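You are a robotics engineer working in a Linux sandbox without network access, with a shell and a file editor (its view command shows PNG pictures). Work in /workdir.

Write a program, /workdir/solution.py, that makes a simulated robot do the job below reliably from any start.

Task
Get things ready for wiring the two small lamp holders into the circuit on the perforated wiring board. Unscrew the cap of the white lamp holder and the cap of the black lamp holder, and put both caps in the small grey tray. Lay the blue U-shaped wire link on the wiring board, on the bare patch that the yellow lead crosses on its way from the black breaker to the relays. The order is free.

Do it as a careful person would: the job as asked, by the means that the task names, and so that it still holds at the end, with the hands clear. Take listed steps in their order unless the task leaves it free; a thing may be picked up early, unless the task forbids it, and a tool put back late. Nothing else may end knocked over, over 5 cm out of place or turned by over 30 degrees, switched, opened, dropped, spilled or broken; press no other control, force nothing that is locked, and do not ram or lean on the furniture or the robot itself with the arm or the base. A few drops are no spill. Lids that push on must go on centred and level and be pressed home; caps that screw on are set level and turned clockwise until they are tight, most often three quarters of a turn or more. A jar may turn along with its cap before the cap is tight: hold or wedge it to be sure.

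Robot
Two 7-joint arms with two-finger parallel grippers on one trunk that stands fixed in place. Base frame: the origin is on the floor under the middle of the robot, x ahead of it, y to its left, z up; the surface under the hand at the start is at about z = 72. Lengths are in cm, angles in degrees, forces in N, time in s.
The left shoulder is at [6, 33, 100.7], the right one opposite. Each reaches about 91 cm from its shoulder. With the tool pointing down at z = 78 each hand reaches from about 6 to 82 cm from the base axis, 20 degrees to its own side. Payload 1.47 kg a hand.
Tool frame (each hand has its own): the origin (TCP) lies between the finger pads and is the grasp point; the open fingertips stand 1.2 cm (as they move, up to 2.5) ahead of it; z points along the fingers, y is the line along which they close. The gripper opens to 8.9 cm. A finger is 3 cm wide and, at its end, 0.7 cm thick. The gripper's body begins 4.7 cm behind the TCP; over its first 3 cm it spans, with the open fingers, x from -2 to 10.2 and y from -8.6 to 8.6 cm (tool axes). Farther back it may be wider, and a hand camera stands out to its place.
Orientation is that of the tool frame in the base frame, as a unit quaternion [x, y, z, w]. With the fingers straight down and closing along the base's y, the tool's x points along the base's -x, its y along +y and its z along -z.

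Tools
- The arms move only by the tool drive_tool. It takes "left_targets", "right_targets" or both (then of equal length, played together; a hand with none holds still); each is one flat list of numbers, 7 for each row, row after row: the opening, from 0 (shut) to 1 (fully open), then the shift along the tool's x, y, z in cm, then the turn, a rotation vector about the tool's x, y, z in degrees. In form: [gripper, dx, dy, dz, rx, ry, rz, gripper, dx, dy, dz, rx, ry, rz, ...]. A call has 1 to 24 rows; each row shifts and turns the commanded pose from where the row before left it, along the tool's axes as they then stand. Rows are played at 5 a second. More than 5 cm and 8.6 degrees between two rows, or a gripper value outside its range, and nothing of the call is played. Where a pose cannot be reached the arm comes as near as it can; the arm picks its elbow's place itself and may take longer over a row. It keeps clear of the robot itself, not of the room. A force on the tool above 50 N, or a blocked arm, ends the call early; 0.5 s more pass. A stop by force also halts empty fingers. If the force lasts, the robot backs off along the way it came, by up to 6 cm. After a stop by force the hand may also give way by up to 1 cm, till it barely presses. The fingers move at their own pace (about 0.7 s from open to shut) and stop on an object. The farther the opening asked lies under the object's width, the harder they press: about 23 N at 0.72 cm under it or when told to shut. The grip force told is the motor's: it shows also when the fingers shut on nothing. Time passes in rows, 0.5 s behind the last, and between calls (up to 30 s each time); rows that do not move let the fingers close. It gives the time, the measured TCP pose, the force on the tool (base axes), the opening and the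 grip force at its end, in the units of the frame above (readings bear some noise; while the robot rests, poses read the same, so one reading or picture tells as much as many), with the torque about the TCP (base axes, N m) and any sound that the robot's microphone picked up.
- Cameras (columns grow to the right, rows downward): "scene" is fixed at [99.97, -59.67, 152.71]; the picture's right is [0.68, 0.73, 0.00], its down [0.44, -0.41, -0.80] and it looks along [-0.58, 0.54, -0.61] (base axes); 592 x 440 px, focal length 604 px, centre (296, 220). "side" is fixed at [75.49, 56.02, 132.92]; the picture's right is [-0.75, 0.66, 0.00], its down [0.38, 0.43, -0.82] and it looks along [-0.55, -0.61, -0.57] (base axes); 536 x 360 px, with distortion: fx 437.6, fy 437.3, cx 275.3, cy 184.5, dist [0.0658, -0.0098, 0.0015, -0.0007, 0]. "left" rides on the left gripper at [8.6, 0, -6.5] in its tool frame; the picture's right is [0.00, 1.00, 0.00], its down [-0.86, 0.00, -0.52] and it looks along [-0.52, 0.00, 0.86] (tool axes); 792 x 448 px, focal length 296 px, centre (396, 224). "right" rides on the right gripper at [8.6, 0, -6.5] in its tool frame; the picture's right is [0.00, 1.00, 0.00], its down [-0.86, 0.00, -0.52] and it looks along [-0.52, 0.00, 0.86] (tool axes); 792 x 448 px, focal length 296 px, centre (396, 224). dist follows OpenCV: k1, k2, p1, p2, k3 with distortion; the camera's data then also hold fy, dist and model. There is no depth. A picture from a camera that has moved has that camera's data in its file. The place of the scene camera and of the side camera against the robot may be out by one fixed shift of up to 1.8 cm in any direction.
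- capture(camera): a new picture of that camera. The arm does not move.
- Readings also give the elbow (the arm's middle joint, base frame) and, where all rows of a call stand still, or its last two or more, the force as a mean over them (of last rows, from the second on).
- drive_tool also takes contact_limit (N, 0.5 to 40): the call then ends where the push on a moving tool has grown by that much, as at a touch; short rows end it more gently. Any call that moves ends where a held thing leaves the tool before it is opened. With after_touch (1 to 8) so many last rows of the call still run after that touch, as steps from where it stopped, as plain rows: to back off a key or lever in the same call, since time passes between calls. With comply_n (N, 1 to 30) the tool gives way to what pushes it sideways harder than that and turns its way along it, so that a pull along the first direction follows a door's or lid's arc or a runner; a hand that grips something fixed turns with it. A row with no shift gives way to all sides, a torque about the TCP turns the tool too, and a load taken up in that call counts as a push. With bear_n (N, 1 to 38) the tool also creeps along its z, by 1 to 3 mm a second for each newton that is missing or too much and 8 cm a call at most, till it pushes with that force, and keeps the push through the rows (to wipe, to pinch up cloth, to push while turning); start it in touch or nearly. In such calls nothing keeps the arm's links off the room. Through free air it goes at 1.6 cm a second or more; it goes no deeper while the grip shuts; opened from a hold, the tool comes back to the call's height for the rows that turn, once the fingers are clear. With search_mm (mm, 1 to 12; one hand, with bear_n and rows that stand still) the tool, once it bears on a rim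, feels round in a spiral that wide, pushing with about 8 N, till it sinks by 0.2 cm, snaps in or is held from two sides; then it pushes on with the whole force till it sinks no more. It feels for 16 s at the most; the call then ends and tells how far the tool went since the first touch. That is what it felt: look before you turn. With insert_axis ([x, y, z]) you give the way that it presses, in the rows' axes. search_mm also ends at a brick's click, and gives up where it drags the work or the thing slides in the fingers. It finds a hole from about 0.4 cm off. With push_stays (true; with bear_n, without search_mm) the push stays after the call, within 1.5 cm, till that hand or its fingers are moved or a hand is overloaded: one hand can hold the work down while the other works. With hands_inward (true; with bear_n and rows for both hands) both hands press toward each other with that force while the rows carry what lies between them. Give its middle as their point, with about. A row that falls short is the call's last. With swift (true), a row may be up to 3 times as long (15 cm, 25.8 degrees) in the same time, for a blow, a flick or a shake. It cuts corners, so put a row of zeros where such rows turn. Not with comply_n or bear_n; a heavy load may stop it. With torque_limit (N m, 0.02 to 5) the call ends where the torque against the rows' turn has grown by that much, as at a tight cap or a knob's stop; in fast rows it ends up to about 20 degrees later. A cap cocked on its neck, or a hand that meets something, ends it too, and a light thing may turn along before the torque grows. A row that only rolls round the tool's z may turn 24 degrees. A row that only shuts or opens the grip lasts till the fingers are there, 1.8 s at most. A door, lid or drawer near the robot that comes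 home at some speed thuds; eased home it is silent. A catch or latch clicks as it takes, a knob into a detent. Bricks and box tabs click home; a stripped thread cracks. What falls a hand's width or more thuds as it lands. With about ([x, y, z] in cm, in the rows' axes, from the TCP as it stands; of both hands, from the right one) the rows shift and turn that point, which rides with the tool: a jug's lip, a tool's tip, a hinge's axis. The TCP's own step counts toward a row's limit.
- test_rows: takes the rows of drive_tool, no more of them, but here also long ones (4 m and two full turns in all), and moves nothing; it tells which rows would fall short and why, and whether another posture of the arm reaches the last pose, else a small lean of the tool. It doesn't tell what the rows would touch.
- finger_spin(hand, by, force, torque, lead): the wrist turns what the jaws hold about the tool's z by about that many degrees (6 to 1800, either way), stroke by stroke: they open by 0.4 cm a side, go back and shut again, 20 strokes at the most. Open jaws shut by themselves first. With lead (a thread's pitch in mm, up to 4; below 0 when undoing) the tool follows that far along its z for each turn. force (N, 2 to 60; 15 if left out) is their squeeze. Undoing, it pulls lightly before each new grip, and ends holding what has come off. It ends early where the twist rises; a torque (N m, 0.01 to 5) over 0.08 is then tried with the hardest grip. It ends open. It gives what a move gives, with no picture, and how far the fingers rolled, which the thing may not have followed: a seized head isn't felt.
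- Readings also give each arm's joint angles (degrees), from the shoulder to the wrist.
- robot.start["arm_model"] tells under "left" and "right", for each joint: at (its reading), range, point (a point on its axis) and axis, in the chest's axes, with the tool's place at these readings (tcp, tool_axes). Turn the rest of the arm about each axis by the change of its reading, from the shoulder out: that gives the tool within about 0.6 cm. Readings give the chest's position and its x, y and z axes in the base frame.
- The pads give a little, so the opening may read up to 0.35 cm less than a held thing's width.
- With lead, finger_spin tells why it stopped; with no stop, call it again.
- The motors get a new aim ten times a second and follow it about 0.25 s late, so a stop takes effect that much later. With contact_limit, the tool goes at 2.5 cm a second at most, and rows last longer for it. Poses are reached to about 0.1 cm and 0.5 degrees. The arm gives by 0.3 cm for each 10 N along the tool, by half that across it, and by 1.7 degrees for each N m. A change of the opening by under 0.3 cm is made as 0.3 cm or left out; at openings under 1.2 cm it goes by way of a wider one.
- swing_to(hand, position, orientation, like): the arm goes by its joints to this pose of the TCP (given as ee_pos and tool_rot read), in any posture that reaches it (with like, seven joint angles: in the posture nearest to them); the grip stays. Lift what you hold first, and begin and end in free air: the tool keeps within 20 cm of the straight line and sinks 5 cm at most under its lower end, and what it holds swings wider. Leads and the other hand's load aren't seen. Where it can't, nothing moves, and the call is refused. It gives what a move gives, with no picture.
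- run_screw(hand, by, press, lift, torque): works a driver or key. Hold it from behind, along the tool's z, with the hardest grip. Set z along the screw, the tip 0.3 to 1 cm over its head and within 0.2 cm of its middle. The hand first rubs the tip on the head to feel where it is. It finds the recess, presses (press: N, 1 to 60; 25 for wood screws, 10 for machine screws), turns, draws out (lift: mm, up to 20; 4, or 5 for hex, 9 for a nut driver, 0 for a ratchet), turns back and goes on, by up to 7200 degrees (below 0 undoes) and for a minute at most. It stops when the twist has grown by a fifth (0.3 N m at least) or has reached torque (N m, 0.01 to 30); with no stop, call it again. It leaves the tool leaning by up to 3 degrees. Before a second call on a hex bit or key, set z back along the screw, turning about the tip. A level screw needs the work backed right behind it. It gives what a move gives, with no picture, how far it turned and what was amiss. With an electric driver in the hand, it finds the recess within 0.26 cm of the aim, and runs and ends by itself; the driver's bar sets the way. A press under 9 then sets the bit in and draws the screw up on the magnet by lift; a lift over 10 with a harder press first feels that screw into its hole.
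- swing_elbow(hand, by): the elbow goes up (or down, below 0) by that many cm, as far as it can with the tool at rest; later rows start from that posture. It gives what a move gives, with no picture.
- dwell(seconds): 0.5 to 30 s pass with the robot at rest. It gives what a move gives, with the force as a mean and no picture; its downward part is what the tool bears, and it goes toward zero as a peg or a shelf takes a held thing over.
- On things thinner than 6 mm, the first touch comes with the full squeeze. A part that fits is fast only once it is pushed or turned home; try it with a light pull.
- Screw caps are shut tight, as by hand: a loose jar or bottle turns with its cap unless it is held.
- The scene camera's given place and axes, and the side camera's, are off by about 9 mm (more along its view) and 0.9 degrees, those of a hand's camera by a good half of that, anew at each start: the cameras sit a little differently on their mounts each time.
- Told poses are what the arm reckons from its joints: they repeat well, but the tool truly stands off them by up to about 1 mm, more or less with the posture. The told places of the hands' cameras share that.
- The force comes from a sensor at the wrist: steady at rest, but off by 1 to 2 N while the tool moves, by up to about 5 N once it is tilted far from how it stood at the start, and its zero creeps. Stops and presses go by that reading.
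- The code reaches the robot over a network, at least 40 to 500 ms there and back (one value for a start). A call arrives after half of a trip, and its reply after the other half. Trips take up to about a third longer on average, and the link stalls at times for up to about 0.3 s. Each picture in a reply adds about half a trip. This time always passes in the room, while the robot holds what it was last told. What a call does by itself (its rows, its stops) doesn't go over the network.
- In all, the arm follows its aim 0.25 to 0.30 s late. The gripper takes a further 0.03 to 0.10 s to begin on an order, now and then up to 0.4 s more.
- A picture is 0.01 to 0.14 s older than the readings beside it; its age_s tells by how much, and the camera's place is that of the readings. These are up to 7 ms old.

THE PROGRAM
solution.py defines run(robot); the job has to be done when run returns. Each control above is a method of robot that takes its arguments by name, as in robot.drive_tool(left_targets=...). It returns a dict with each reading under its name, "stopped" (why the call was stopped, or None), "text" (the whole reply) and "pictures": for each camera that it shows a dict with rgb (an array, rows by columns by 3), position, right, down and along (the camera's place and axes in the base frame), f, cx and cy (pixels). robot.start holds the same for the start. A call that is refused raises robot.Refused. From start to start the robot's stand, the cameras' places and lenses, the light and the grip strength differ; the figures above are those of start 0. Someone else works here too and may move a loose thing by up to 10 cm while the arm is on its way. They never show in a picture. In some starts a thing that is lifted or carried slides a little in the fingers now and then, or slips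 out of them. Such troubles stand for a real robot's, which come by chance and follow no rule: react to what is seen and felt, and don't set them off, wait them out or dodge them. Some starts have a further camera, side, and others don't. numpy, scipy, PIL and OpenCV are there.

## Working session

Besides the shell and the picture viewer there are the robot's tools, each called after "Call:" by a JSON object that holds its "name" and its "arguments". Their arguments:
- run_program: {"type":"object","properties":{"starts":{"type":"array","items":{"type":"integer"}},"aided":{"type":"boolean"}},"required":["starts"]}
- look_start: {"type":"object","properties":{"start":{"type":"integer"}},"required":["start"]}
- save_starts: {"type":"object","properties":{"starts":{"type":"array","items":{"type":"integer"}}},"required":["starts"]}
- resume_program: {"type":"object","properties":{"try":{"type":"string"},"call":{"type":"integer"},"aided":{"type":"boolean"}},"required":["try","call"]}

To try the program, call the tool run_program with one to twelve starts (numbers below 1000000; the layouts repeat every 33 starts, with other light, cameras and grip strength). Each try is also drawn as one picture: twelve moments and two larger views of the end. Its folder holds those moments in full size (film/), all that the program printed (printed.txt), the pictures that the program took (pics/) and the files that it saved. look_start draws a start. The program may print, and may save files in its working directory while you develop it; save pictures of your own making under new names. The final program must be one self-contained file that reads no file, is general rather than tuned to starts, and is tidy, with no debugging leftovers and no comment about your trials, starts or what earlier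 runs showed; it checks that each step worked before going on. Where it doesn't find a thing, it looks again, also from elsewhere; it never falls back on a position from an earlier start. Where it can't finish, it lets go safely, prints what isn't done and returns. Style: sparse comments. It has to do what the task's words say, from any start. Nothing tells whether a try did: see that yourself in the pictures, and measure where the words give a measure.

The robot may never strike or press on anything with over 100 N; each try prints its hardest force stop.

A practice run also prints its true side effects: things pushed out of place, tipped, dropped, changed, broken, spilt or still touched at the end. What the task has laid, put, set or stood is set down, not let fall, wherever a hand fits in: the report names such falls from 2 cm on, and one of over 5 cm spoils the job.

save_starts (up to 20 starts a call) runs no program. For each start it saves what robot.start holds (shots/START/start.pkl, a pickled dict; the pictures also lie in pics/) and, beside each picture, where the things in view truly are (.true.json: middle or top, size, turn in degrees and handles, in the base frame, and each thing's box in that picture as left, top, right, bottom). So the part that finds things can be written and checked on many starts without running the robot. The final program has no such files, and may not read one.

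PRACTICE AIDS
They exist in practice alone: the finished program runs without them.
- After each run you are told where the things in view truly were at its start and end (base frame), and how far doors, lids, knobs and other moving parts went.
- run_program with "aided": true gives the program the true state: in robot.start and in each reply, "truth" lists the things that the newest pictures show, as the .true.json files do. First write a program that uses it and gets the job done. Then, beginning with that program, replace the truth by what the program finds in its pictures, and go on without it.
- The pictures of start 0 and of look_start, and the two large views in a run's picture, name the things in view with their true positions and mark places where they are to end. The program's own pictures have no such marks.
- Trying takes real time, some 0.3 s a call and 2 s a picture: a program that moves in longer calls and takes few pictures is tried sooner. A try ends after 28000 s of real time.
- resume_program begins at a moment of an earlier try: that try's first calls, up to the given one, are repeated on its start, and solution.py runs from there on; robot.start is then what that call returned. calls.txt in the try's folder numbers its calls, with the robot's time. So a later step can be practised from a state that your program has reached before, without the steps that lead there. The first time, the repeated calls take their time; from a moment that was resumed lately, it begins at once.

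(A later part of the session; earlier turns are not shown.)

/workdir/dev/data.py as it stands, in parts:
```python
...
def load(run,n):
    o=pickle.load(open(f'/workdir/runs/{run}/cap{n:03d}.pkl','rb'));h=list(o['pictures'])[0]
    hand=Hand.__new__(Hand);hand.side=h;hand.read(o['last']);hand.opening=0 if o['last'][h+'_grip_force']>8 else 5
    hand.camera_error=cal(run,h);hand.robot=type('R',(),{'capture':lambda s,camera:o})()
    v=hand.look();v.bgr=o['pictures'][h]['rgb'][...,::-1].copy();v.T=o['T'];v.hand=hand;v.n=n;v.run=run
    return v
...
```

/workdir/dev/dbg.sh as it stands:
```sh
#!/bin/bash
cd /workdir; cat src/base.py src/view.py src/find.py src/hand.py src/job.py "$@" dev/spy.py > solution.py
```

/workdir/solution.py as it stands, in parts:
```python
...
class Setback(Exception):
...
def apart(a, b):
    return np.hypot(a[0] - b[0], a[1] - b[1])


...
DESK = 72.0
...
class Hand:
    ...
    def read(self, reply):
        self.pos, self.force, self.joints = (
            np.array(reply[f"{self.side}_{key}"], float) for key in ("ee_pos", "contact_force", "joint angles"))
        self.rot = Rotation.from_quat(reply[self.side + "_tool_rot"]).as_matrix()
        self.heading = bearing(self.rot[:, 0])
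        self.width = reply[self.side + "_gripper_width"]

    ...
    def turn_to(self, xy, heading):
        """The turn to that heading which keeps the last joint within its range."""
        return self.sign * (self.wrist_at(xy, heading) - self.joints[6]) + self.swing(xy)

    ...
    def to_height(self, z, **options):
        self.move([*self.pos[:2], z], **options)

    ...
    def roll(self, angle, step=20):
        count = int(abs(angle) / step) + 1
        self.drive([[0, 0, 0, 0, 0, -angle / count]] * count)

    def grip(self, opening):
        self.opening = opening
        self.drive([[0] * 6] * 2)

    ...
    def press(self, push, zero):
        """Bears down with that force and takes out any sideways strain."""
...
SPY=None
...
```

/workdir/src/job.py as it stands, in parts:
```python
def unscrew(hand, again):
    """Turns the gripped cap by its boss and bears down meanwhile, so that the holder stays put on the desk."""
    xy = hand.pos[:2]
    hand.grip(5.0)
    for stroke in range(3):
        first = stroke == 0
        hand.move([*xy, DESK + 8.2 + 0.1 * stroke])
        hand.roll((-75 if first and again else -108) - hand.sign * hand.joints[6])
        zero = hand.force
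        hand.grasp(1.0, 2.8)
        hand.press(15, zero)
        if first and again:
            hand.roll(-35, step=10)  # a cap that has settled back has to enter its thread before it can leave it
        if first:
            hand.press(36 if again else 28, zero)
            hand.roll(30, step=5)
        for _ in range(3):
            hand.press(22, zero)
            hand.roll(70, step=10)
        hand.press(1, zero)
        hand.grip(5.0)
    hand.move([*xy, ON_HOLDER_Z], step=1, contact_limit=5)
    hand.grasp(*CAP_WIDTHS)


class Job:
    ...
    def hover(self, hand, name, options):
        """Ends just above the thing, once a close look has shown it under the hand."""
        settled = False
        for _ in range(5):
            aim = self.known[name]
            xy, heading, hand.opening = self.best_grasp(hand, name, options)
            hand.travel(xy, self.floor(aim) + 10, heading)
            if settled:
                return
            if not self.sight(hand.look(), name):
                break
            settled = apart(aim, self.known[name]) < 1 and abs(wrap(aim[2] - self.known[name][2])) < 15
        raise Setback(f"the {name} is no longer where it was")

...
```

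Call:
{"name": "run_program", "arguments": {"starts": [13,14,17,21,22,23], "aided": true}}

```text
start 13: the program ran to its end; ended at 454 s after 282 calls; force stops 0; side effects: none; picture: runs/017_start13/film.png
truly, at the start (base frame, cm): blue wire link middle [32.3, -2.0, 72.1], turned 0.0 degrees; free corner of the practice board top [46.5, -25.0, 73.6], turned -90.0 degrees; white lamp holder middle [40.0, 20.0, 73.7], turned -90.0 degrees; black lamp holder middle [45.0, -5.0, 73.7], turned -90.0 degrees; white holder cap middle [40.0, 20.0, 76.8], turned -90.0 degrees; first relay dial cover middle [49.3, -30.3, 81.4], turned to -0.0 degrees (shut 0.0, open 110.0); first relay test button middle [49.5, -31.7, 81.4], slid to -0.0 (shut 0.0, open 0.2); narrow yellow wire link middle [43.1, 10.0, 72.5], turned 56.0 degrees; white charging cable middle [50.1, 29.9, 74.9]; feed lead relay end middle [47.0, -30.0, 79.6], turned -3.0 degrees; narrow black wire link middle [38.0, 10.2, 72.5], turned 33.0 degrees; first relay reset button middle [48.9, -32.9, 81.2], slid to -0.0 (shut 0.0, open 0.2); yellow feed lead middle [42.0, -23.7, 77.0]; grey link tray middle [38.0, 8.0, 73.1], turned 0.0 degrees; charging cable plug middle [50.8, 11.1, 72.3], turned -78.0 degrees; breaker lever middle [38.1, -24.4, 76.9], turned to -22.0 degrees (shut -22.0, open 22.0)
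truly, at the end (base frame, cm): blue wire link middle [48.7, -24.2, 73.7], turned 90.0 degrees; free corner of the practice board top [46.5, -25.0, 73.6], turned -90.0 degrees; white lamp holder middle [40.1, 19.9, 73.7], turned -88.0 degrees; black lamp holder middle [45.1, -5.0, 73.7], turned -80.0 degrees; second relay reset button middle [48.6, -37.6, 81.2], slid to -0.0 (shut 0.0, open 0.2); second relay test button middle [49.3, -36.4, 81.4], slid to -0.0 (shut 0.0, open 0.2); second relay dial cover middle [49.1, -35.0, 81.4], turned to -0.0 degrees (shut 0.0, open 110.0); green rocker switch middle [38.1, -33.7, 75.4], turned to -8.0 degrees (shut -8.0, open 8.0); first relay reset button middle [48.9, -32.9, 81.2], slid to -0.0 (shut 0.0, open 0.2); first relay test button middle [49.5, -31.7, 81.4], slid to -0.0 (shut 0.0, open 0.2); first relay dial cover middle [49.3, -30.3, 81.4], turned to -0.0 degrees (shut 0.0, open 110.0); breaker lever middle [38.1, -24.4, 76.9], turned to -22.0 degrees (shut -22.0, open 22.0); red switch lead end middle [37.4, -28.4, 74.5], turned 91.0 degrees; breaker rear load screw middle [38.9, -27.6, 75.1], turned to 0.0 degrees (shut 0.0, open 540.0); red switch lead middle [39.3, -30.9, 74.2]; yellow feed lead middle [42.0, -23.7, 77.0]
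truly, parts that move: first relay dial cover turns from 0 (shut) to 110 (open) degrees: -0 at the start, -0 to -0 on the way, -0 at the end; first relay test button slides from 0 (shut) to 2 (open) mm: -0 at the start, -0 to -0 on the way, -0 at the end; first relay reset button slides from 0 (shut) to 2 (open) mm: -0 at the start, -0 to -0 on the way, -0 at the end; breaker lever turns from -22 (shut) to 22 (open) degrees: -22 at the start, -22 to -22 on the way, -22 at the end; second relay reset button slides from 0 (shut) to 2 (open) mm: -0 at the start, -0 to -0 on the way, -0 at the end; second relay dial cover turns from 0 (shut) to 110 (open) degrees: -0 at the start, -0 to -0 on the way, -0 at the end; second relay test button slides from 0 (shut) to 2 (open) mm: -0 at the start, -0 to -0 on the way, -0 at the end; green rocker switch turns from -8 (shut) to 8 (open) degrees: -8 at the start, -8 to -8 on the way, -8 at the end
Done.

start 14: the program ran to its end; ended at 486 s after 272 calls; force stops 0; side effects: none; picture: runs/017_start14/film.png
truly, at the start (base frame, cm): blue wire link middle [32.3, 3.0, 72.1], turned 0.0 degrees; free corner of the practice board top [46.5, -20.0, 73.6], turned -90.0 degrees; white lamp holder middle [40.0, 25.0, 73.7], turned -90.0 degrees; black lamp holder middle [45.0, 0.0, 73.7], turned -90.0 degrees; first relay dial cover middle [49.3, -25.3, 81.4], turned to -0.0 degrees (shut 0.0, open 110.0); first relay current dial middle [49.5, -25.4, 81.1], turned to 0.0 degrees (shut 0.0, open 126.0); first relay test button middle [49.5, -26.7, 81.4], slid to -0.0 (shut 0.0, open 0.2); first relay reset button middle [48.9, -27.9, 81.2], slid to -0.0 (shut 0.0, open 0.2); feed lead relay end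 middle [47.0, -25.0, 79.6], turned -3.0 degrees; second relay dial cover middle [49.1, -30.0, 81.4], turned to -0.0 degrees (shut 0.0, open 110.0); second relay current dial middle [49.2, -30.1, 81.1], turned to 63.0 degrees (shut 0.0, open 126.0); second relay test button middle [49.3, -31.4, 81.4], slid to -0.0 (shut 0.0, open 0.2); second relay reset button middle [48.6, -32.6, 81.2], slid to -0.0 (shut 0.0, open 0.2); yellow feed lead middle [42.0, -18.7, 77.0]; breaker lever middle [38.1, -19.4, 76.9], turned to -22.0 degrees (shut -22.0, open 22.0); breaker rear line screw middle [38.8, -16.8, 75.1], turned to 0.0 degrees (shut 0.0, open 540.0)
truly, at the end (base frame, cm): blue wire link middle [48.4, -19.1, 73.7], turned 90.0 degrees; free corner of the practice board top [46.5, -20.0, 73.6], turned -90.0 degrees; white lamp holder middle [40.0, 25.0, 73.7], turned -86.0 degrees; black lamp holder middle [44.9, 0.1, 73.7], turned -86.0 degrees; second relay reset button middle [48.6, -32.6, 81.2], slid to -0.0 (shut 0.0, open 0.2); second relay test button middle [49.3, -31.4, 81.4], slid to -0.0 (shut 0.0, open 0.2); green rocker switch middle [38.1, -28.7, 75.4], turned to -8.0 degrees (shut -8.0, open 8.0); red switch lead middle [39.3, -25.9, 74.2]; red switch lead end middle [37.4, -23.4, 74.5], turned 91.0 degrees; breaker lever middle [38.1, -19.4, 76.9], turned to -22.0 degrees (shut -22.0, open 22.0); wiring practice board middle [44.0, -27.0, 76.6], turned -90.0 degrees; yellow feed lead middle [42.0, -18.7, 77.0]; white charging cable middle [50.1, 34.9, 74.9]; white charger middle [54.0, 46.9, 77.1], turned -77.0 degrees; black lamp cord middle [34.6, 60.1, 73.8]; feed lead breaker end middle [37.2, -16.0, 74.5], turned -89.0 degrees
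truly, parts that move: first relay dial cover turns from 0 (shut) to 110 (open) degrees: -0 at the start, -0 to -0 on the way, -0 at the end; first relay current dial turns from 0 (shut) to 126 (open) degrees: 0 at the start, 0 to 0 on the way, 0 at the end; first relay test button slides from 0 (shut) to 2 (open) mm: -0 at the start, -0 to -0 on the way, -0 at the end; first relay reset button slides from 0 (shut) to 2 (open) mm: -0 at the start, -0 to -0 on the way, -0 at the end; second relay dial cover turns from 0 (shut) to 110 (open) degrees: -0 at the start, -0 to -0 on the way, -0 at the end; second relay current dial turns from 0 (shut) to 126 (open) degrees: 63 at the start, 63 to 63 on the way, 63 at the end; second relay test button slides from 0 (shut) to 2 (open) mm: -0 at the start, -0 to -0 on the way, -0 at the end; second relay reset button slides from 0 (shut) to 2 (open) mm: -0 at the start, -0 to -0 on the way, -0 at the end
Done.

start 17: the program ran to its end; ended at 422 s after 279 calls; force stops 0; side effects: none; picture: runs/017_start17/film.png
truly, at the start (base frame, cm): blue wire link middle [32.3, 3.0, 72.1], turned 0.0 degrees; free corner of the practice board top [46.5, -20.0, 73.6], turned -90.0 degrees; white lamp holder middle [40.0, 25.0, 73.7], turned -90.0 degrees; black lamp holder middle [45.0, 0.0, 73.7], turned -90.0 degrees; first relay dial cover middle [49.3, -25.3, 81.4], turned to -0.0 degrees (shut 0.0, open 110.0); first relay current dial middle [49.5, -25.4, 81.1], turned to 0.0 degrees (shut 0.0, open 126.0); first relay test button middle [49.5, -26.7, 81.4], slid to -0.0 (shut 0.0, open 0.2); feed lead relay end middle [47.0, -25.0, 79.6], turned -3.0 degrees; yellow feed lead middle [42.0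, -18.7, 77.0]; first relay reset button middle [48.9, -27.9, 81.2], slid to -0.0 (shut 0.0, open 0.2); breaker lever middle [38.1, -19.4, 76.9], turned to -22.0 degrees (shut -22.0, open 22.0); second relay dial cover middle [49.1, -30.0, 81.4], turned to -0.0 degrees (shut 0.0, open 110.0); breaker rear line screw middle [38.8, -16.8, 75.1], turned to 0.0 degrees (shut 0.0, open 540.0); second relay current dial middle [49.2, -30.1, 81.1], turned to 63.0 degrees (shut 0.0, open 126.0); white holder cap middle [40.0, 25.0, 76.8], turned -90.0 degrees; breaker front line screw middle [37.2, -16.8, 75.1], turned to 0.0 degrees (shut 0.0, open 540.0)
truly, at the end (base frame, cm): blue wire link middle [48.7, -19.4, 73.7], turned 89.0 degrees; free corner of the practice board top [46.5, -20.0, 73.6], turned -90.0 degrees; white lamp holder middle [40.0, 25.2, 73.7], turned -88.0 degrees; black lamp holder middle [44.9, 0.2, 73.7], turned -87.0 degrees; second relay dial cover middle [49.1, -30.0, 81.4], turned to -0.0 degrees (shut 0.0, open 110.0); green rocker switch middle [38.1, -28.7, 75.4], turned to -8.0 degrees (shut -8.0, open 8.0); first relay dial cover middle [49.3, -25.3, 81.4], turned to -0.0 degrees (shut 0.0, open 110.0); red switch lead middle [39.3, -25.9, 74.2]; red switch lead end middle [37.4, -23.4, 74.5], turned 91.0 degrees; breaker lever middle [38.1, -19.4, 76.9], turned to -22.0 degrees (shut -22.0, open 22.0); wiring practice board middle [44.0, -27.0, 76.6], turned -90.0 degrees; yellow feed lead middle [42.0, -18.7, 77.0]; white charging cable middle [50.1, 34.9, 74.9]; white charger middle [54.0, 46.9, 77.1], turned -77.0 degrees; black lamp cord middle [34.6, 60.1, 73.8]; narrow red wire link middle [32.9, 15.4, 72.5], turned 10.0 degrees
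truly, parts that move: first relay dial cover turns from 0 (shut) to 110 (open) degrees: -0 at the start, -0 to -0 on the way, -0 at the end; first relay current dial turns from 0 (shut) to 126 (open) degrees: 0 at the start, 0 to 0 on the way, 0 at the end; first relay test button slides from 0 (shut) to 2 (open) mm: -0 at the start, -0 to -0 on the way, -0 at the end; first relay reset button slides from 0 (shut) to 2 (open) mm: -0 at the start, -0 to -0 on the way, -0 at the end; breaker lever turns from -22 (shut) to 22 (open) degrees: -22 at the start, -22 to -22 on the way, -22 at the end; second relay dial cover turns from 0 (shut) to 110 (open) degrees: -0 at the start, -0 to -0 on the way, -0 at the end; breaker rear line screw turns from 0 (shut) to 540 (open) degrees: 0 at the start, 0 to 0 on the way, 0 at the end; second relay current dial turns from 0 (shut) to 126 (open) degrees: 63 at the start, 63 to 63 on the way, 63 at the end
Done.

start 21: the program ran to its end; ended at 413 s after 284 calls; force stops 0; side effects: none; picture: runs/017_start21/film.png
truly, at the start (base frame, cm): blue wire link middle [32.3, 3.0, 72.1], turned 0.0 degrees; free corner of the practice board top [46.5, -20.0, 73.6], turned -90.0 degrees; white lamp holder middle [40.0, 25.0, 73.7], turned -90.0 degrees; black lamp holder middle [45.0, 0.0, 73.7], turned -90.0 degrees; first relay dial cover middle [49.3, -25.3, 81.4], turned to -0.0 degrees (shut 0.0, open 110.0); first relay current dial middle [49.5, -25.4, 81.1], turned to 0.0 degrees (shut 0.0, open 126.0); first relay test button middle [49.5, -26.7, 81.4], slid to -0.0 (shut 0.0, open 0.2); feed lead relay end middle [47.0, -25.0, 79.6], turned -3.0 degrees; first relay reset button middle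 [48.9, -27.9, 81.2], slid to -0.0 (shut 0.0, open 0.2); yellow feed lead middle [42.0, -18.7, 77.0]; second relay dial cover middle [49.1, -30.0, 81.4], turned to -0.0 degrees (shut 0.0, open 110.0); breaker lever middle [38.1, -19.4, 76.9], turned to -22.0 degrees (shut -22.0, open 22.0); second relay current dial middle [49.2, -30.1, 81.1], turned to 63.0 degrees (shut 0.0, open 126.0); second relay test button middle [49.3, -31.4, 81.4], slid to -0.0 (shut 0.0, open 0.2); breaker rear line screw middle [38.8, -16.8, 75.1], turned to 0.0 degrees (shut 0.0, open 540.0); second relay reset button middle [48.6, -32.6, 81.2], slid to -0.0 (shut 0.0, open 0.2)
truly, at the end (base frame, cm): blue wire link middle [48.4, -19.1, 73.7], turned 87.0 degrees; free corner of the practice board top [46.5, -20.0, 73.6], turned -90.0 degrees; white lamp holder middle [40.0, 24.9, 73.7], turned -89.0 degrees; black lamp holder middle [44.8, 0.0, 73.7], turned -88.0 degrees; second relay reset button middle [48.6, -32.6, 81.2], slid to -0.0 (shut 0.0, open 0.2); second relay test button middle [49.3, -31.4, 81.4], slid to -0.0 (shut 0.0, open 0.2); second relay dial cover middle [49.1, -30.0, 81.4], turned to -0.0 degrees (shut 0.0, open 110.0); second relay current dial middle [49.2, -30.1, 81.1], turned to 63.0 degrees (shut 0.0, open 126.0); green rocker switch middle [38.1, -28.7, 75.4], turned to -8.0 degrees (shut -8.0, open 8.0); first relay reset button middle [48.9, -27.9, 81.2], slid to -0.0 (shut 0.0, open 0.2); first relay test button middle [49.5, -26.7, 81.4], slid to -0.0 (shut 0.0, open 0.2); first relay dial cover middle [49.3, -25.3, 81.4], turned to -0.0 degrees (shut 0.0, open 110.0); first relay current dial middle [49.5, -25.4, 81.1], turned to 0.0 degrees (shut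 0.0, open 126.0); red switch lead middle [39.3, -25.9, 74.2]; red switch lead end middle [37.4, -23.4, 74.5], turned 91.0 degrees; breaker lever middle [38.1, -19.4, 76.9], turned to -22.0 degrees (shut -22.0, open 22.0)
truly, parts that move: first relay dial cover turns from 0 (shut) to 110 (open) degrees: -0 at the start, -0 to -0 on the way, -0 at the end; first relay current dial turns from 0 (shut) to 126 (open) degrees: 0 at the start, 0 to 0 on the way, 0 at the end; first relay test button slides from 0 (shut) to 2 (open) mm: -0 at the start, -0 to -0 on the way, -0 at the end; first relay reset button slides from 0 (shut) to 2 (open) mm: -0 at the start, -0 to -0 on the way, -0 at the end; second relay dial cover turns from 0 (shut) to 110 (open) degrees: -0 at the start, -0 to -0 on the way, -0 at the end; breaker lever turns from -22 (shut) to 22 (open) degrees: -22 at the start, -22 to -22 on the way, -22 at the end; second relay current dial turns from 0 (shut) to 126 (open) degrees: 63 at the start, 63 to 63 on the way, 63 at the end; second relay test button slides from 0 (shut) to 2 (open) mm: -0 at the start, -0 to -0 on the way, -0 at the end
Done.

start 22: the program ran to its end; ended at 430 s after 274 calls; force stops 0; side effects: none; picture: runs/017_start22/film.png
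truly, at the start (base frame, cm): blue wire link middle [32.3, 3.0, 72.1], turned 0.0 degrees; free corner of the practice board top [46.5, -20.0, 73.6], turned -90.0 degrees; white lamp holder middle [40.0, 25.0, 73.7], turned -90.0 degrees; black lamp holder middle [45.0, 0.0, 73.7], turned -90.0 degrees; first relay dial cover middle [49.3, -25.3, 81.4], turned to -0.0 degrees (shut 0.0, open 110.0); first relay current dial middle [49.5, -25.4, 81.1], turned to 0.0 degrees (shut 0.0, open 126.0); first relay test button middle [49.5, -26.7, 81.4], slid to -0.0 (shut 0.0, open 0.2); yellow feed lead middle [42.0, -18.7, 77.0]; feed lead relay end middle [47.0, -25.0, 79.6], turned -3.0 degrees; first relay reset button middle [48.9, -27.9, 81.2], slid to -0.0 (shut 0.0, open 0.2); breaker lever middle [38.1, -19.4, 76.9], turned to -22.0 degrees (shut -22.0, open 22.0); breaker rear line screw middle [38.8, -16.8, 75.1], turned to 0.0 degrees (shut 0.0, open 540.0); second relay dial cover middle [49.1, -30.0, 81.4], turned to -0.0 degrees (shut 0.0, open 110.0); second relay current dial middle [49.2, -30.1, 81.1], turned to 63.0 degrees (shut 0.0, open 126.0); black holder cap middle [45.0, 0.0, 76.8], turned -90.0 degrees; breaker front line screw middle [37.2, -16.8, 75.1], turned to 0.0 degrees (shut 0.0, open 540.0)
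truly, at the end (base frame, cm): blue wire link middle [48.5, -19.2, 73.7], turned 89.0 degrees; free corner of the practice board top [46.5, -20.0, 73.6], turned -90.0 degrees; white lamp holder middle [40.0, 25.0, 73.7], turned -89.0 degrees; black lamp holder middle [44.9, 0.1, 73.7], turned -86.0 degrees; second relay dial cover middle [49.1, -30.0, 81.4], turned to -0.0 degrees (shut 0.0, open 110.0); green rocker switch middle [38.1, -28.7, 75.4], turned to -8.0 degrees (shut -8.0, open 8.0); first relay dial cover middle [49.3, -25.3, 81.4], turned to -0.0 degrees (shut 0.0, open 110.0); red switch lead middle [39.3, -25.9, 74.2]; red switch lead end middle [37.4, -23.4, 74.5], turned 91.0 degrees; breaker lever middle [38.1, -19.4, 76.9], turned to -22.0 degrees (shut -22.0, open 22.0); wiring practice board middle [44.0, -27.0, 76.6], turned -90.0 degrees; yellow feed lead middle [42.0, -18.7, 77.0]; white charging cable middle [50.1, 34.9, 74.9]; white charger middle [54.0, 46.9, 77.1], turned -77.0 degrees; feed lead breaker end middle [37.2, -16.0, 74.5], turned -89.0 degrees; black lamp cord middle [34.6, 60.1, 73.8]
truly, parts that move: first relay dial cover turns from 0 (shut) to 110 (open) degrees: -0 at the start, -0 to -0 on the way, -0 at the end; first relay current dial turns from 0 (shut) to 126 (open) degrees: 0 at the start, 0 to 0 on the way, 0 at the end; first relay test button slides from 0 (shut) to 2 (open) mm: -0 at the start, -0 to -0 on the way, -0 at the end; first relay reset button slides from 0 (shut) to 2 (open) mm: -0 at the start, -0 to -0 on the way, -0 at the end; breaker lever turns from -22 (shut) to 22 (open) degrees: -22 at the start, -22 to -22 on the way, -22 at the end; breaker rear line screw turns from 0 (shut) to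 540 (open) degrees: 0 at the start, 0 to 0 on the way, 0 at the end; second relay dial cover turns from 0 (shut) to 110 (open) degrees: -0 at the start, -0 to -0 on the way, -0 at the end; second relay current dial turns from 0 (shut) to 126 (open) degrees: 63 at the start, 63 to 63 on the way, 63 at the end
Done.

start 23: the program ran to its end; ended at 394 s after 264 calls; force stops 0; side effects: none; picture: runs/017_start23/film.png
truly, at the start (base frame, cm): blue wire link middle [32.3, 3.0, 72.1], turned 0.0 degrees; free corner of the practice board top [46.5, -20.0, 73.6], turned -90.0 degrees; white lamp holder middle [40.0, 25.0, 73.7], turned -90.0 degrees; black lamp holder middle [45.0, 0.0, 73.7], turned -90.0 degrees; first relay dial cover middle [49.3, -25.3, 81.4], turned to -0.0 degrees (shut 0.0, open 110.0); first relay current dial middle [49.5, -25.4, 81.1], turned to 0.0 degrees (shut 0.0, open 126.0); first relay test button middle [49.5, -26.7, 81.4], slid to -0.0 (shut 0.0, open 0.2); feed lead relay end middle [47.0, -25.0, 79.6], turned -3.0 degrees; first relay reset button middle [48.9, -27.9, 81.2], slid to -0.0 (shut 0.0, open 0.2); yellow feed lead middle [42.0, -18.7, 77.0]; second relay dial cover middle [49.1, -30.0, 81.4], turned to -0.0 degrees (shut 0.0, open 110.0); second relay current dial middle [49.2, -30.1, 81.1], turned to 63.0 degrees (shut 0.0, open 126.0); breaker lever middle [38.1, -19.4, 76.9], turned to -22.0 degrees (shut -22.0, open 22.0); second relay test button middle [49.3, -31.4, 81.4], slid to -0.0 (shut 0.0, open 0.2); second relay reset button middle [48.6, -32.6, 81.2], slid to -0.0 (shut 0.0, open 0.2); breaker front line screw middle [37.2, -16.8, 75.1], turned to 0.0 degrees (shut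 0.0, open 540.0)
truly, at the end (base frame, cm): blue wire link middle [48.6, -19.3, 73.7], turned 90.0 degrees; free corner of the practice board top [46.5, -20.0, 73.6], turned -90.0 degrees; white lamp holder middle [40.0, 25.0, 73.7], turned -89.0 degrees; black lamp holder middle [44.7, 0.2, 73.7], turned -88.0 degrees; second relay reset button middle [48.6, -32.6, 81.2], slid to -0.0 (shut 0.0, open 0.2); second relay test button middle [49.3, -31.4, 81.4], slid to -0.0 (shut 0.0, open 0.2); second relay dial cover middle [49.1, -30.0, 81.4], turned to -0.0 degrees (shut 0.0, open 110.0); second relay current dial middle [49.2, -30.1, 81.1], turned to 63.0 degrees (shut 0.0, open 126.0); green rocker switch middle [38.1, -28.7, 75.4], turned to -8.0 degrees (shut -8.0, open 8.0); first relay reset button middle [48.9, -27.9, 81.2], slid to -0.0 (shut 0.0, open 0.2); first relay test button middle [49.5, -26.7, 81.4], slid to -0.0 (shut 0.0, open 0.2); first relay dial cover middle [49.3, -25.3, 81.4], turned to -0.0 degrees (shut 0.0, open 110.0); first relay current dial middle [49.5, -25.4, 81.1], turned to 0.0 degrees (shut 0.0, open 126.0); red switch lead middle [39.3, -25.9, 74.2]; red switch lead end middle [37.4, -23.4, 74.5], turned 91.0 degrees; breaker lever middle [38.1, -19.4, 76.9], turned to -22.0 degrees (shut -22.0, open 22.0)
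truly, parts that move: first relay dial cover turns from 0 (shut) to 110 (open) degrees: -0 at the start, -0 to -0 on the way, -0 at the end; first relay current dial turns from 0 (shut) to 126 (open) degrees: 0 at the start, 0 to 0 on the way, 0 at the end; first relay test button slides from 0 (shut) to 2 (open) mm: -0 at the start, -0 to -0 on the way, -0 at the end; first relay reset button slides from 0 (shut) to 2 (open) mm: -0 at the start, -0 to -0 on the way, -0 at the end; second relay dial cover turns from 0 (shut) to 110 (open) degrees: -0 at the start, -0 to -0 on the way, -0 at the end; second relay current dial turns from 0 (shut) to 126 (open) degrees: 63 at the start, 63 to 63 on the way, 63 at the end; breaker lever turns from -22 (shut) to 22 (open) degrees: -22 at the start, -22 to -22 on the way, -22 at the end; second relay test button slides from 0 (shut) to 2 (open) mm: -0 at the start, -0 to -0 on the way, -0 at the end
Done.
```

```bash
cd /workdir && python3 dev/stat.py 017; grep -h AXIS runs/017_start*/log.txt | awk '{printf "%s %s %s %s %s %s; ",$2,$5,$6,$7,$8,$9}'; echo; grep -v SIGHT runs/017_start13/log.txt | awk '/AXIS/{f=1} f{print; n++} n>56{exit}' | sed -e 's/j7 [-0-9.]*//' -e 's/right//' | cut -c1-190
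```

```text
017_start13 B [ 3.  -1.  73.7]t0 W [-4.9 -1.2 73.9]t6 link [ 2.2  0.8 73.7]t0 yaws -80.0 -88.0 body [0.91, 0.86] Tz 0.06 Done.
017_start14 B [ 3.2 -1.1 73.8]t3 W [-0.9 -1.1 73.9]t6 link [ 1.9  0.9 73.7]t0 yaws -86.0 -86.0 body [0.89, 0.83] Tz 0.06 Done.
017_start17 B [ 1.8  0.6 73.7]t0 W [-5.2 -0.7 73.9]t6 link [ 2.2  0.6 73.7]t0 yaws -87.0 -88.0 body [0.98, 0.79] Tz 0.03 Done.
017_start21 B [ 2.   0.1 73.7]t0 W [-5.  -1.2 73.9]t6 link [ 1.9  0.9 73.7]t0 yaws -88.0 -89.0 body [0.93, 0.86] Tz 0.03 Done.
017_start22 B [-1.5 -0.8 73.8]t4 W [ 5.5 -1.2 73.9]t7 link [ 2.   0.8 73.7]t0 yaws -86.0 -89.0 body [0.91, 0.84] Tz 0.06 Done.
017_start23 B [ 1.9  0.3 73.7]t0 W [-5.3 -1.  73.9]t6 link [ 2.1  0.7 73.7]t0 yaws -88.0 -89.0 body [0.99, 0.9] Tz 0.08 Done.
tray                   n150 thr 0.8 true pct [0.99 0.99 0.99 1.  ] zero 0 false top [0.61 0.61 0.62] false wins 0
board                  n102 thr 0.7 true pct [0.4  0.42 0.45 0.63] zero 13 false top [0.48 0.48 0.5 ] false wins 0
black holder           n114 thr 0.66 true pct [0.2  0.42 0.59 0.8 ] zero 1 false top [0.52 0.52 0.54] false wins 0
white holder           n114 thr 0.66 true pct [0.27 0.32 0.5  0.83] zero 19 false top [0.38 0.4  0.43] false wins 0
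blue link              n30 thr 0.7 true pct [0.73 0.79 0.91 0.97] zero 0 false top [0.49 0.5  0.5 ] false wins 0
black cap in tray      n12 thr 0.55 true pct [0.91 0.91 0.93 0.94] zero 0 false top [0. 0. 0.] false wins 0
white cap in tray      n12 thr 0.55 true pct [1. 1. 1. 1.] zero 0 false top [0. 0. 0.] false wins 0
black right [-0.07 0.09]  ; white left [-0.06 -0.05]  ; black left [ 0.01 -0.04] ; white left [ 0.06 -0.19] ; black left [-0.07 0.03]  ; white left [-0.04 0.01]  ; black left [-0.09 -0.08]  ; white left [-0.08 -0.08]  ; black left [0.02 0.03]  ; white left [ 0.05 -0.02] ; black left [-0.02 0. ] ; white left [-0.04 0.03]  ; 
AXIS black lamp holder  [-0.07  0.09]
   73  [44.93, -4.9, 78.66] hd 160 w 4.97 F [-0.1, -0.1, -0.1] Tz 0.0  bh [45.0, -5.0, 73.7] y-90.0 t0 bc [45.0, -5.0, 76.8] y-90.0 t0
   74  [44.87, -4.98, 80.17] hd 160 w 4.97 F [-0.4, 0.2, 0.2] Tz 0.0  bh [45.0, -5.0, 73.7] y-90.0 t0 bc [45.0, -5.0, 76.8] y-90.0 t0
   75  [44.86, -4.9, 80.18] hd -36 w 4.97 F [0.0, 0.2, 0.0] Tz 0.0  bh [45.0, -5.0, 73.7] y-90.0 t0 bc [45.0, -5.0, 76.8] y-90.0 t0
   76  [44.88, -4.89, 80.19] hd -36 w 1.44 F [0.1, 0.3, -0.4] Tz 0.01  bh [45.0, -5.0, 73.7] y-90.0 t0 bc [45.0, -5.0, 76.8] y-90.0 t0
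   77  [44.84, -4.92, 80.17] hd -36 w 1.44 F [-0.6, 0.8, 12.9] Tz -0.01  bh [45.0, -5.0, 73.7] y-90.0 t0 bc [45.0, -5.0, 76.8] y-90.0 t0
   78  [44.84, -4.91, 80.16] hd -36 w 1.44 F [-0.8, -0.9, 16.8] Tz -0.01  bh [45.0, -5.0, 73.7] y-90.0 t0 bc [45.0, -5.0, 76.8] y-90.0 t0
   79  [44.86, -4.93, 79.93] hd -36 w 1.44 F [1.3, 0.4, 21.7] Tz 0.01  bh [45.0, -5.0, 73.7] y-90.0 t0 bc [45.0, -5.0, 76.8] y-90.0 t0
   80  [44.86, -4.93, 79.93] hd -36 w 1.44 F [0.1, 0.2, 27.1] Tz 0.0  bh [45.0, -5.0, 73.7] y-90.0 t0 bc [45.0, -5.0, 76.8] y-90.0 t0
   81  [44.84, -4.95, 79.94] hd -6 w 1.44 F [-0.5, -0.9, 30.2] Tz -0.03  bh [45.0, -5.0, 73.7] y-90.0 t0 bc [45.0, -5.0, 76.9] y-60.0 t0
   82  [44.85, -4.96, 79.94] hd -6 w 1.44 F [0.2, 0.6, 20.8] Tz -0.03  bh [45.0, -5.0, 73.7] y-90.0 t0 bc [45.0, -5.0, 76.9] y-60.0 t0
   83  [44.88, -5.03, 79.99] hd 64 w 1.44 F [0.8, -0.6, 23.8] Tz -0.02  bh [45.0, -5.0, 73.7] y-90.0 t0 bc [45.0, -5.0, 76.9] y9.0 t0
   84  [44.96, -4.98, 80.02] hd 133 w 1.44 F [3.4, -0.3, 23.2] Tz -0.03  bh [45.0, -5.0, 73.7] y-89.0 t0 bc [45.0, -5.0, 76.9] y79.0 t0
   85  [44.98, -4.98, 80.02] hd 134 w 1.44 F [0.7, 0.8, 22.1] Tz -0.02  bh [45.0, -5.0, 73.7] y-89.0 t0 bc [45.0, -5.0, 76.9] y80.0 t0
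   86  [44.95, -4.91, 80.07] hd -156 w 1.44 F [1.8, 1.9, 22.2] Tz -0.02  bh [45.0, -5.0, 73.7] y-88.0 t0 bc [44.9, -5.0, 77.0] y150.0 t1
   87  [45.02, -4.93, 80.08] hd -156 w 1.44 F [0.1, 1.8, 2.4] Tz -0.02  bh [45.0, -5.0, 73.7] y-89.0 t0 bc [45.0, -5.0, 77.0] y150.0 t0
   88  [45.06, -4.91, 80.09] hd -156 w 1.44 F [-2.0, -0.8, 4.1] Tz 0.01  bh [45.0, -5.0, 73.7] y-89.0 t0 bc [45.0, -5.0, 77.0] y150.0 t0
   89  [45.11, -4.84, 80.17] hd -156 w 1.44 F [0.3, 0.4, -0.1] Tz -0.01  bh [45.1, -5.0, 73.8] y-89.0 t0 bc [45.1, -5.0, 77.1] y150.0 t0
   90  [45.07, -4.95, 80.18] hd -156 w 5.0 F [0.0, 0.3, -0.3] Tz 0.0  bh [45.1, -5.0, 73.7] y-89.0 t0 bc [45.1, -5.0, 77.0] y150.0 t0
   91  [44.98, -4.88, 80.27] hd -156 w 5.0 F [-0.1, 0.5, -0.3] Tz 0.0  bh [45.1, -5.0, 73.7] y-89.0 t0 bc [45.1, -5.0, 77.0] y150.0 t0
   92  [44.82, -4.82, 80.32] hd -33 w 5.0 F [0.1, 0.1, -0.3] Tz 0.0  bh [45.1, -5.0, 73.7] y-89.0 t0 bc [45.1, -5.0, 77.0] y150.0 t0
   93  [44.83, -4.83, 80.32] hd -33 w 1.4 F [0.2, 0.3, 0.0] Tz 0.0  bh [45.1, -5.0, 73.7] y-89.0 t1 bc [45.1, -5.0, 77.0] y150.0 t1
   94  [44.85, -4.76, 80.25] hd -33 w 1.4 F [0.1, 0.5, 13.1] Tz 0.0  bh [45.1, -5.0, 73.7] y-89.0 t0 bc [45.1, -5.0, 77.0] y149.0 t0
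   95  [44.84, -4.76, 80.21] hd -33 w 1.4 F [-0.7, -0.2, 21.6] Tz 0.0  bh [45.1, -5.0, 73.7] y-89.0 t0 bc [45.1, -5.0, 77.0] y149.0 t0
   96  [44.86, -5.03, 80.09] hd 37 w 1.36 F [0.5, -3.4, 20.6] Tz -0.04  bh [45.1, -5.0, 73.7] y-89.0 t0 bc [45.1, -5.0, 77.0] y-144.0 t0
   97  [44.86, -5.03, 80.09] hd 37 w 1.36 F [1.0, -0.8, 21.8] Tz 0.0  bh [45.1, -5.0, 73.7] y-89.0 t0 bc [45.1, -5.0, 77.0] y-144.0 t0
   98  [45.05, -5.06, 80.15] hd 106 w 1.36 F [4.7, -0.9, 20.8] Tz -0.01  bh [45.1, -4.9, 73.7] y-88.0 t1 bc [45.1, -4.9, 77.1] y-75.0 t1
   99  [45.12, -5.05, 80.13] hd 107 w 1.36 F [2.5, -1.6, 23.8] Tz 0.0  bh [45.1, -4.9, 73.7] y-87.0 t0 bc [45.1, -4.9, 77.0] y-74.0 t0
   100  [45.12, -5.06, 80.13] hd 107 w 1.36 F [1.2, 1.8, 19.8] Tz -0.02  bh [45.1, -4.9, 73.7] y-87.0 t0 bc [45.1, -4.9, 77.0] y-74.0 t0
   101  [45.13, -5.05, 80.13] hd 107 w 1.36 F [0.1, -2.0, 23.1] Tz 0.0  bh [45.1, -4.9, 73.7] y-87.0 t0 bc [45.1, -4.9, 77.0] y-74.0 t0
   102  [45.13, -5.06, 80.13] hd 107 w 1.36 F [1.0, 1.5, 19.8] Tz -0.02  bh [45.1, -4.9, 73.7] y-87.0 t0 bc [45.1, -4.9, 77.0] y-74.0 t0
   103  [45.13, -5.05, 80.13] hd 107 w 1.36 F [-0.9, -1.6, 23.2] Tz -0.01  bh [45.1, -4.9, 73.7] y-87.0 t0 bc [45.1, -4.9, 77.0] y-74.0 t0
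   104  [45.28, -4.85, 80.2] hd 177 w 1.36 F [3.5, 2.2, 21.7] Tz -0.02  bh [45.1, -4.9, 73.7] y-87.0 t0 bc [45.1, -4.9, 77.1] y-4.0 t0
   105  [45.4, -4.93, 80.19] hd 177 w 1.36 F [-0.3, 1.1, 2.2] Tz 0.0  bh [45.1, -5.0, 73.7] y-83.0 t0 bc [45.2, -5.0, 77.1] y-4.0 t0
   106  [45.38, -4.94, 80.08] hd 177 w 4.97 F [-0.2, 0.5, -0.2] Tz -0.01  bh [45.1, -5.0, 73.7] y-83.0 t0 bc [45.1, -5.0, 77.1] y-4.0 t0
   107  [44.95, -5.0, 80.37] hd 177 w 4.97 F [0.1, 0.6, -0.5] Tz -0.01  bh [45.1, -5.0, 73.7] y-83.0 t0 bc [45.1, -5.0, 77.1] y-4.0 t0
   108  [45.0, -5.0, 80.42] hd -35 w 4.97 F [0.5, 0.7, 0.0] Tz -0.02  bh [45.1, -5.0, 73.7] y-83.0 t0 bc [45.1, -5.0, 77.1] y-4.0 t0
   109  [44.96, -5.01, 80.36] hd -35 w 1.4 F [0.0, 0.3, -0.4] Tz -0.01  bh [45.1, -5.1, 73.7] y-83.0 t1 bc [45.1, -5.1, 77.1] y-4.0 t1
   110  [45.0, -4.92, 80.3] hd -35 w 1.4 F [2.1, 1.4, 11.6] Tz 0.0  bh [45.1, -5.0, 73.7] y-83.0 t0 bc [45.1, -5.0, 77.1] y-3.0 t0
   111  [45.0, -4.92, 80.3] hd -35 w 1.4 F [1.5, 1.0, 14.2] Tz -0.02  bh [45.1, -5.0, 73.7] y-83.0 t0 bc [45.1, -5.0, 77.1] y-3.0 t0
   112  [44.99, -4.92, 80.16] hd -35 w 1.4 F [0.0, 0.5, 20.6] Tz -0.02  bh [45.1, -5.0, 73.7] y-83.0 t0 bc [45.1, -5.0, 77.1] y-2.0 t0
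   113  [44.98, -5.03, 80.21] hd 35 w 1.4 F [-0.5, -0.8, 24.2] Tz -0.04  bh [45.1, -5.0, 73.7] y-83.0 t0 bc [45.1, -5.0, 77.1] y69.0 t0
   114  [44.98, -5.04, 80.21] hd 35 w 1.4 F [0.6, 0.3, 21.9] Tz -0.02  bh [45.1, -5.0, 73.7] y-83.0 t0 bc [45.1, -5.0, 77.1] y69.0 t0
   115  [45.07, -4.98, 80.22] hd 105 w 1.4 F [3.7, -0.4, 21.4] Tz -0.03  bh [45.1, -5.0, 73.7] y-81.0 t0 bc [45.1, -5.0, 77.1] y138.0 t0
   116  [45.07, -4.99, 80.22] hd 105 w 1.4 F [0.9, 0.5, 22.1] Tz -0.01  bh [45.1, -5.0, 73.7] y-81.0 t0 bc [45.1, -5.0, 77.1] y139.0 t0
   117  [45.02, -4.92, 80.24] hd 175 w 1.4 F [2.8, 3.1, 20.0] Tz -0.04  bh [45.1, -5.0, 73.7] y-79.0 t1 bc [45.0, -5.0, 77.2] y-151.0 t1
   118  [45.11, -4.91, 80.24] hd 175 w 1.4 F [0.0, 1.2, 3.1] Tz -0.01  bh [45.1, -5.0, 73.7] y-79.0 t0 bc [45.1, -5.0, 77.1] y-151.0 t0
   119  [45.15, -4.95, 80.24] hd 175 w 1.4 F [-0.3, 0.5, 2.8] Tz -0.01  bh [45.1, -5.0, 73.7] y-80.0 t0 bc [45.1, -5.0, 77.1] y-151.0 t0
   120  [45.16, -4.94, 80.15] hd 175 w 4.97 F [0.1, 0.8, -0.3] Tz -0.02  bh [45.1, -5.0, 73.7] y-80.0 t0 bc [45.1, -5.0, 77.1] y-153.0 t0
   121  [44.96, -4.95, 78.67] hd 175 w 4.97 F [0.0, 0.4, -0.2] Tz -0.01  bh [45.1, -5.0, 73.7] y-80.0 t0 bc [45.1, -5.0, 77.1] y-153.0 t0
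   122  [45.04, -4.97, 78.67] hd 175 w 3.39 F [-0.2, 0.8, 0.0] Tz -0.01  bh [45.1, -5.0, 73.7] y-80.0 t0 bc [45.1, -5.1, 77.2] y-151.0 t2
   123  [45.03, -4.98, 79.67] hd 175 w 3.39 F [0.1, 0.6, -0.3] Tz -0.01  bh [45.1, -5.0, 73.7] y-80.0 t0 bc [45.1, -5.1, 78.2] y-151.0 t2
   124  [43.65, -2.29, 79.73] hd -3 w 3.39 F [0.1, 0.2, 0.0] Tz 0.0  bc [43.6, -2.3, 78.3] y31.0 t2
   125  [43.19, -1.39, 79.71] hd -62 w 3.39 F [0.1, 0.6, -0.3] Tz -0.01  bc [43.2, -1.4, 78.2] y-28.0 t2
BODY black 0.9145455628762513
   127  [43.17, -1.4, 79.7] hd -62 w 3.39 F [0.2, 0.7, -0.3] Tz -0.01  bc [43.2, -1.4, 78.2] y-28.0 t2
   128  [40.6, 8.03, 79.74] hd 0 w 3.36 F [0.0, 0.5, -0.7] Tz -0.01  bc [40.6, 8.0, 78.1] y36.0 t0
```

```bash
cd /workdir && python3 - <<'E'
def sub(path, old, new):
    s=open(path).read(); assert s.count(old)==1,(path,old,s.count(old)); open(path,'w').write(s.replace(old,new))
sub('src/job.py','''        hand.move([*xy, DESK + 8.2 + 0.1 * stroke])
        hand.roll((-75 if first and again else -108) - hand.sign * hand.joints[6])
''','''        hand.to_height(DESK + 8.3)
        hand.roll((-75 if first and again else -108) - hand.sign * hand.joints[6])
        hand.move([*xy, DESK + 8.2 + 0.1 * stroke])
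''')
sub('src/job.py','''        for _ in range(3):
            hand.press(22, zero)
            hand.roll(70, step=10)
''','''        for _ in range(5):
            hand.press(22, zero)
            hand.roll(42, step=10)
''')
E
cat > dev/mkdrop.py <<'E'
import pickle,sys
# start: {thing: distance carried before the drop | 'skip'}
plan=eval(sys.argv[1])
keys={}
for s in plan:
    d=pickle.load(open(f'/workdir/shots/{s}/start.pkl','rb'));keys[tuple(d['left_ee_pos'])+tuple(d['right_ee_pos'])]=plan[s]
open('/workdir/dev/drop.py','w').write(f'''

PLANS={keys!r}
_S=dict(plan=None,gone=0.0,lifted=False)
def _plan():
    if _S['plan'] is None:
        k=np.r_[SPY.start['left_ee_pos'],SPY.start['right_ee_pos']]
        _S['plan']=dict(PLANS[min(PLANS,key=lambda p:np.abs(k-p).sum())]);print('PLAN',_S['plan'])
    return _S['plan']
def _thing(hand):
    names=dict(black='black holder cap',white='white holder cap',link='blue wire link')
    return min(names,key=lambda k:np.linalg.norm(hand.pos-SPY.T[names[k]]['centre']) if names[k] in SPY.T else 99)
_move=Hand.move
def move(self,pos,heading=None,step=4.0,**o):
    if not self.holding: _S['gone']=0.0
    else:
        t=_thing(self);d=_plan().get(t);far=apart(pos,self.pos)
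        if isinstance(d,(int,float)) and far>0.3:
            if _S['gone']+far>d:
                f=(d-_S['gone'])/far;del _plan()[t]
                _move(self,self.pos+(np.array(pos)-self.pos)*f,None if heading is None else self.heading+self.turn_to(np.array(pos),heading)*f,step)
                self.grip(self.width+0.7);self.grip(0);print('DROPPED',t,'at',self.pos,'->',SPY.T[dict(black='black holder cap',white='white holder cap',link='blue wire link')[t]])
                raise Setback('harness drop')
            _S['gone']+=far
    _move(self,pos,heading,step,**o)
Hand.move=move
_u=unscrew
def unscrew(hand,again):
    t=_thing(hand)
    if _plan().get(t)=='skip':
        del _plan()[t];print('SKIPPED',t);return
    _u(hand,again)
''')
E
python3 dev/mkdrop.py "{1:dict(black=0,white=0,link=8),2:dict(black=2,white=2,link=18),3:dict(black=3.9,white=3.9,link=24),4:dict(black=7,white=6,link=27),5:dict(black=11,white=10),6:dict(black='skip',white='skip')}" && dev/dbg.sh dev/drop.py && python3 -c "import ast;ast.parse(open('solution.py').read())"
```

```text
(no output)
```

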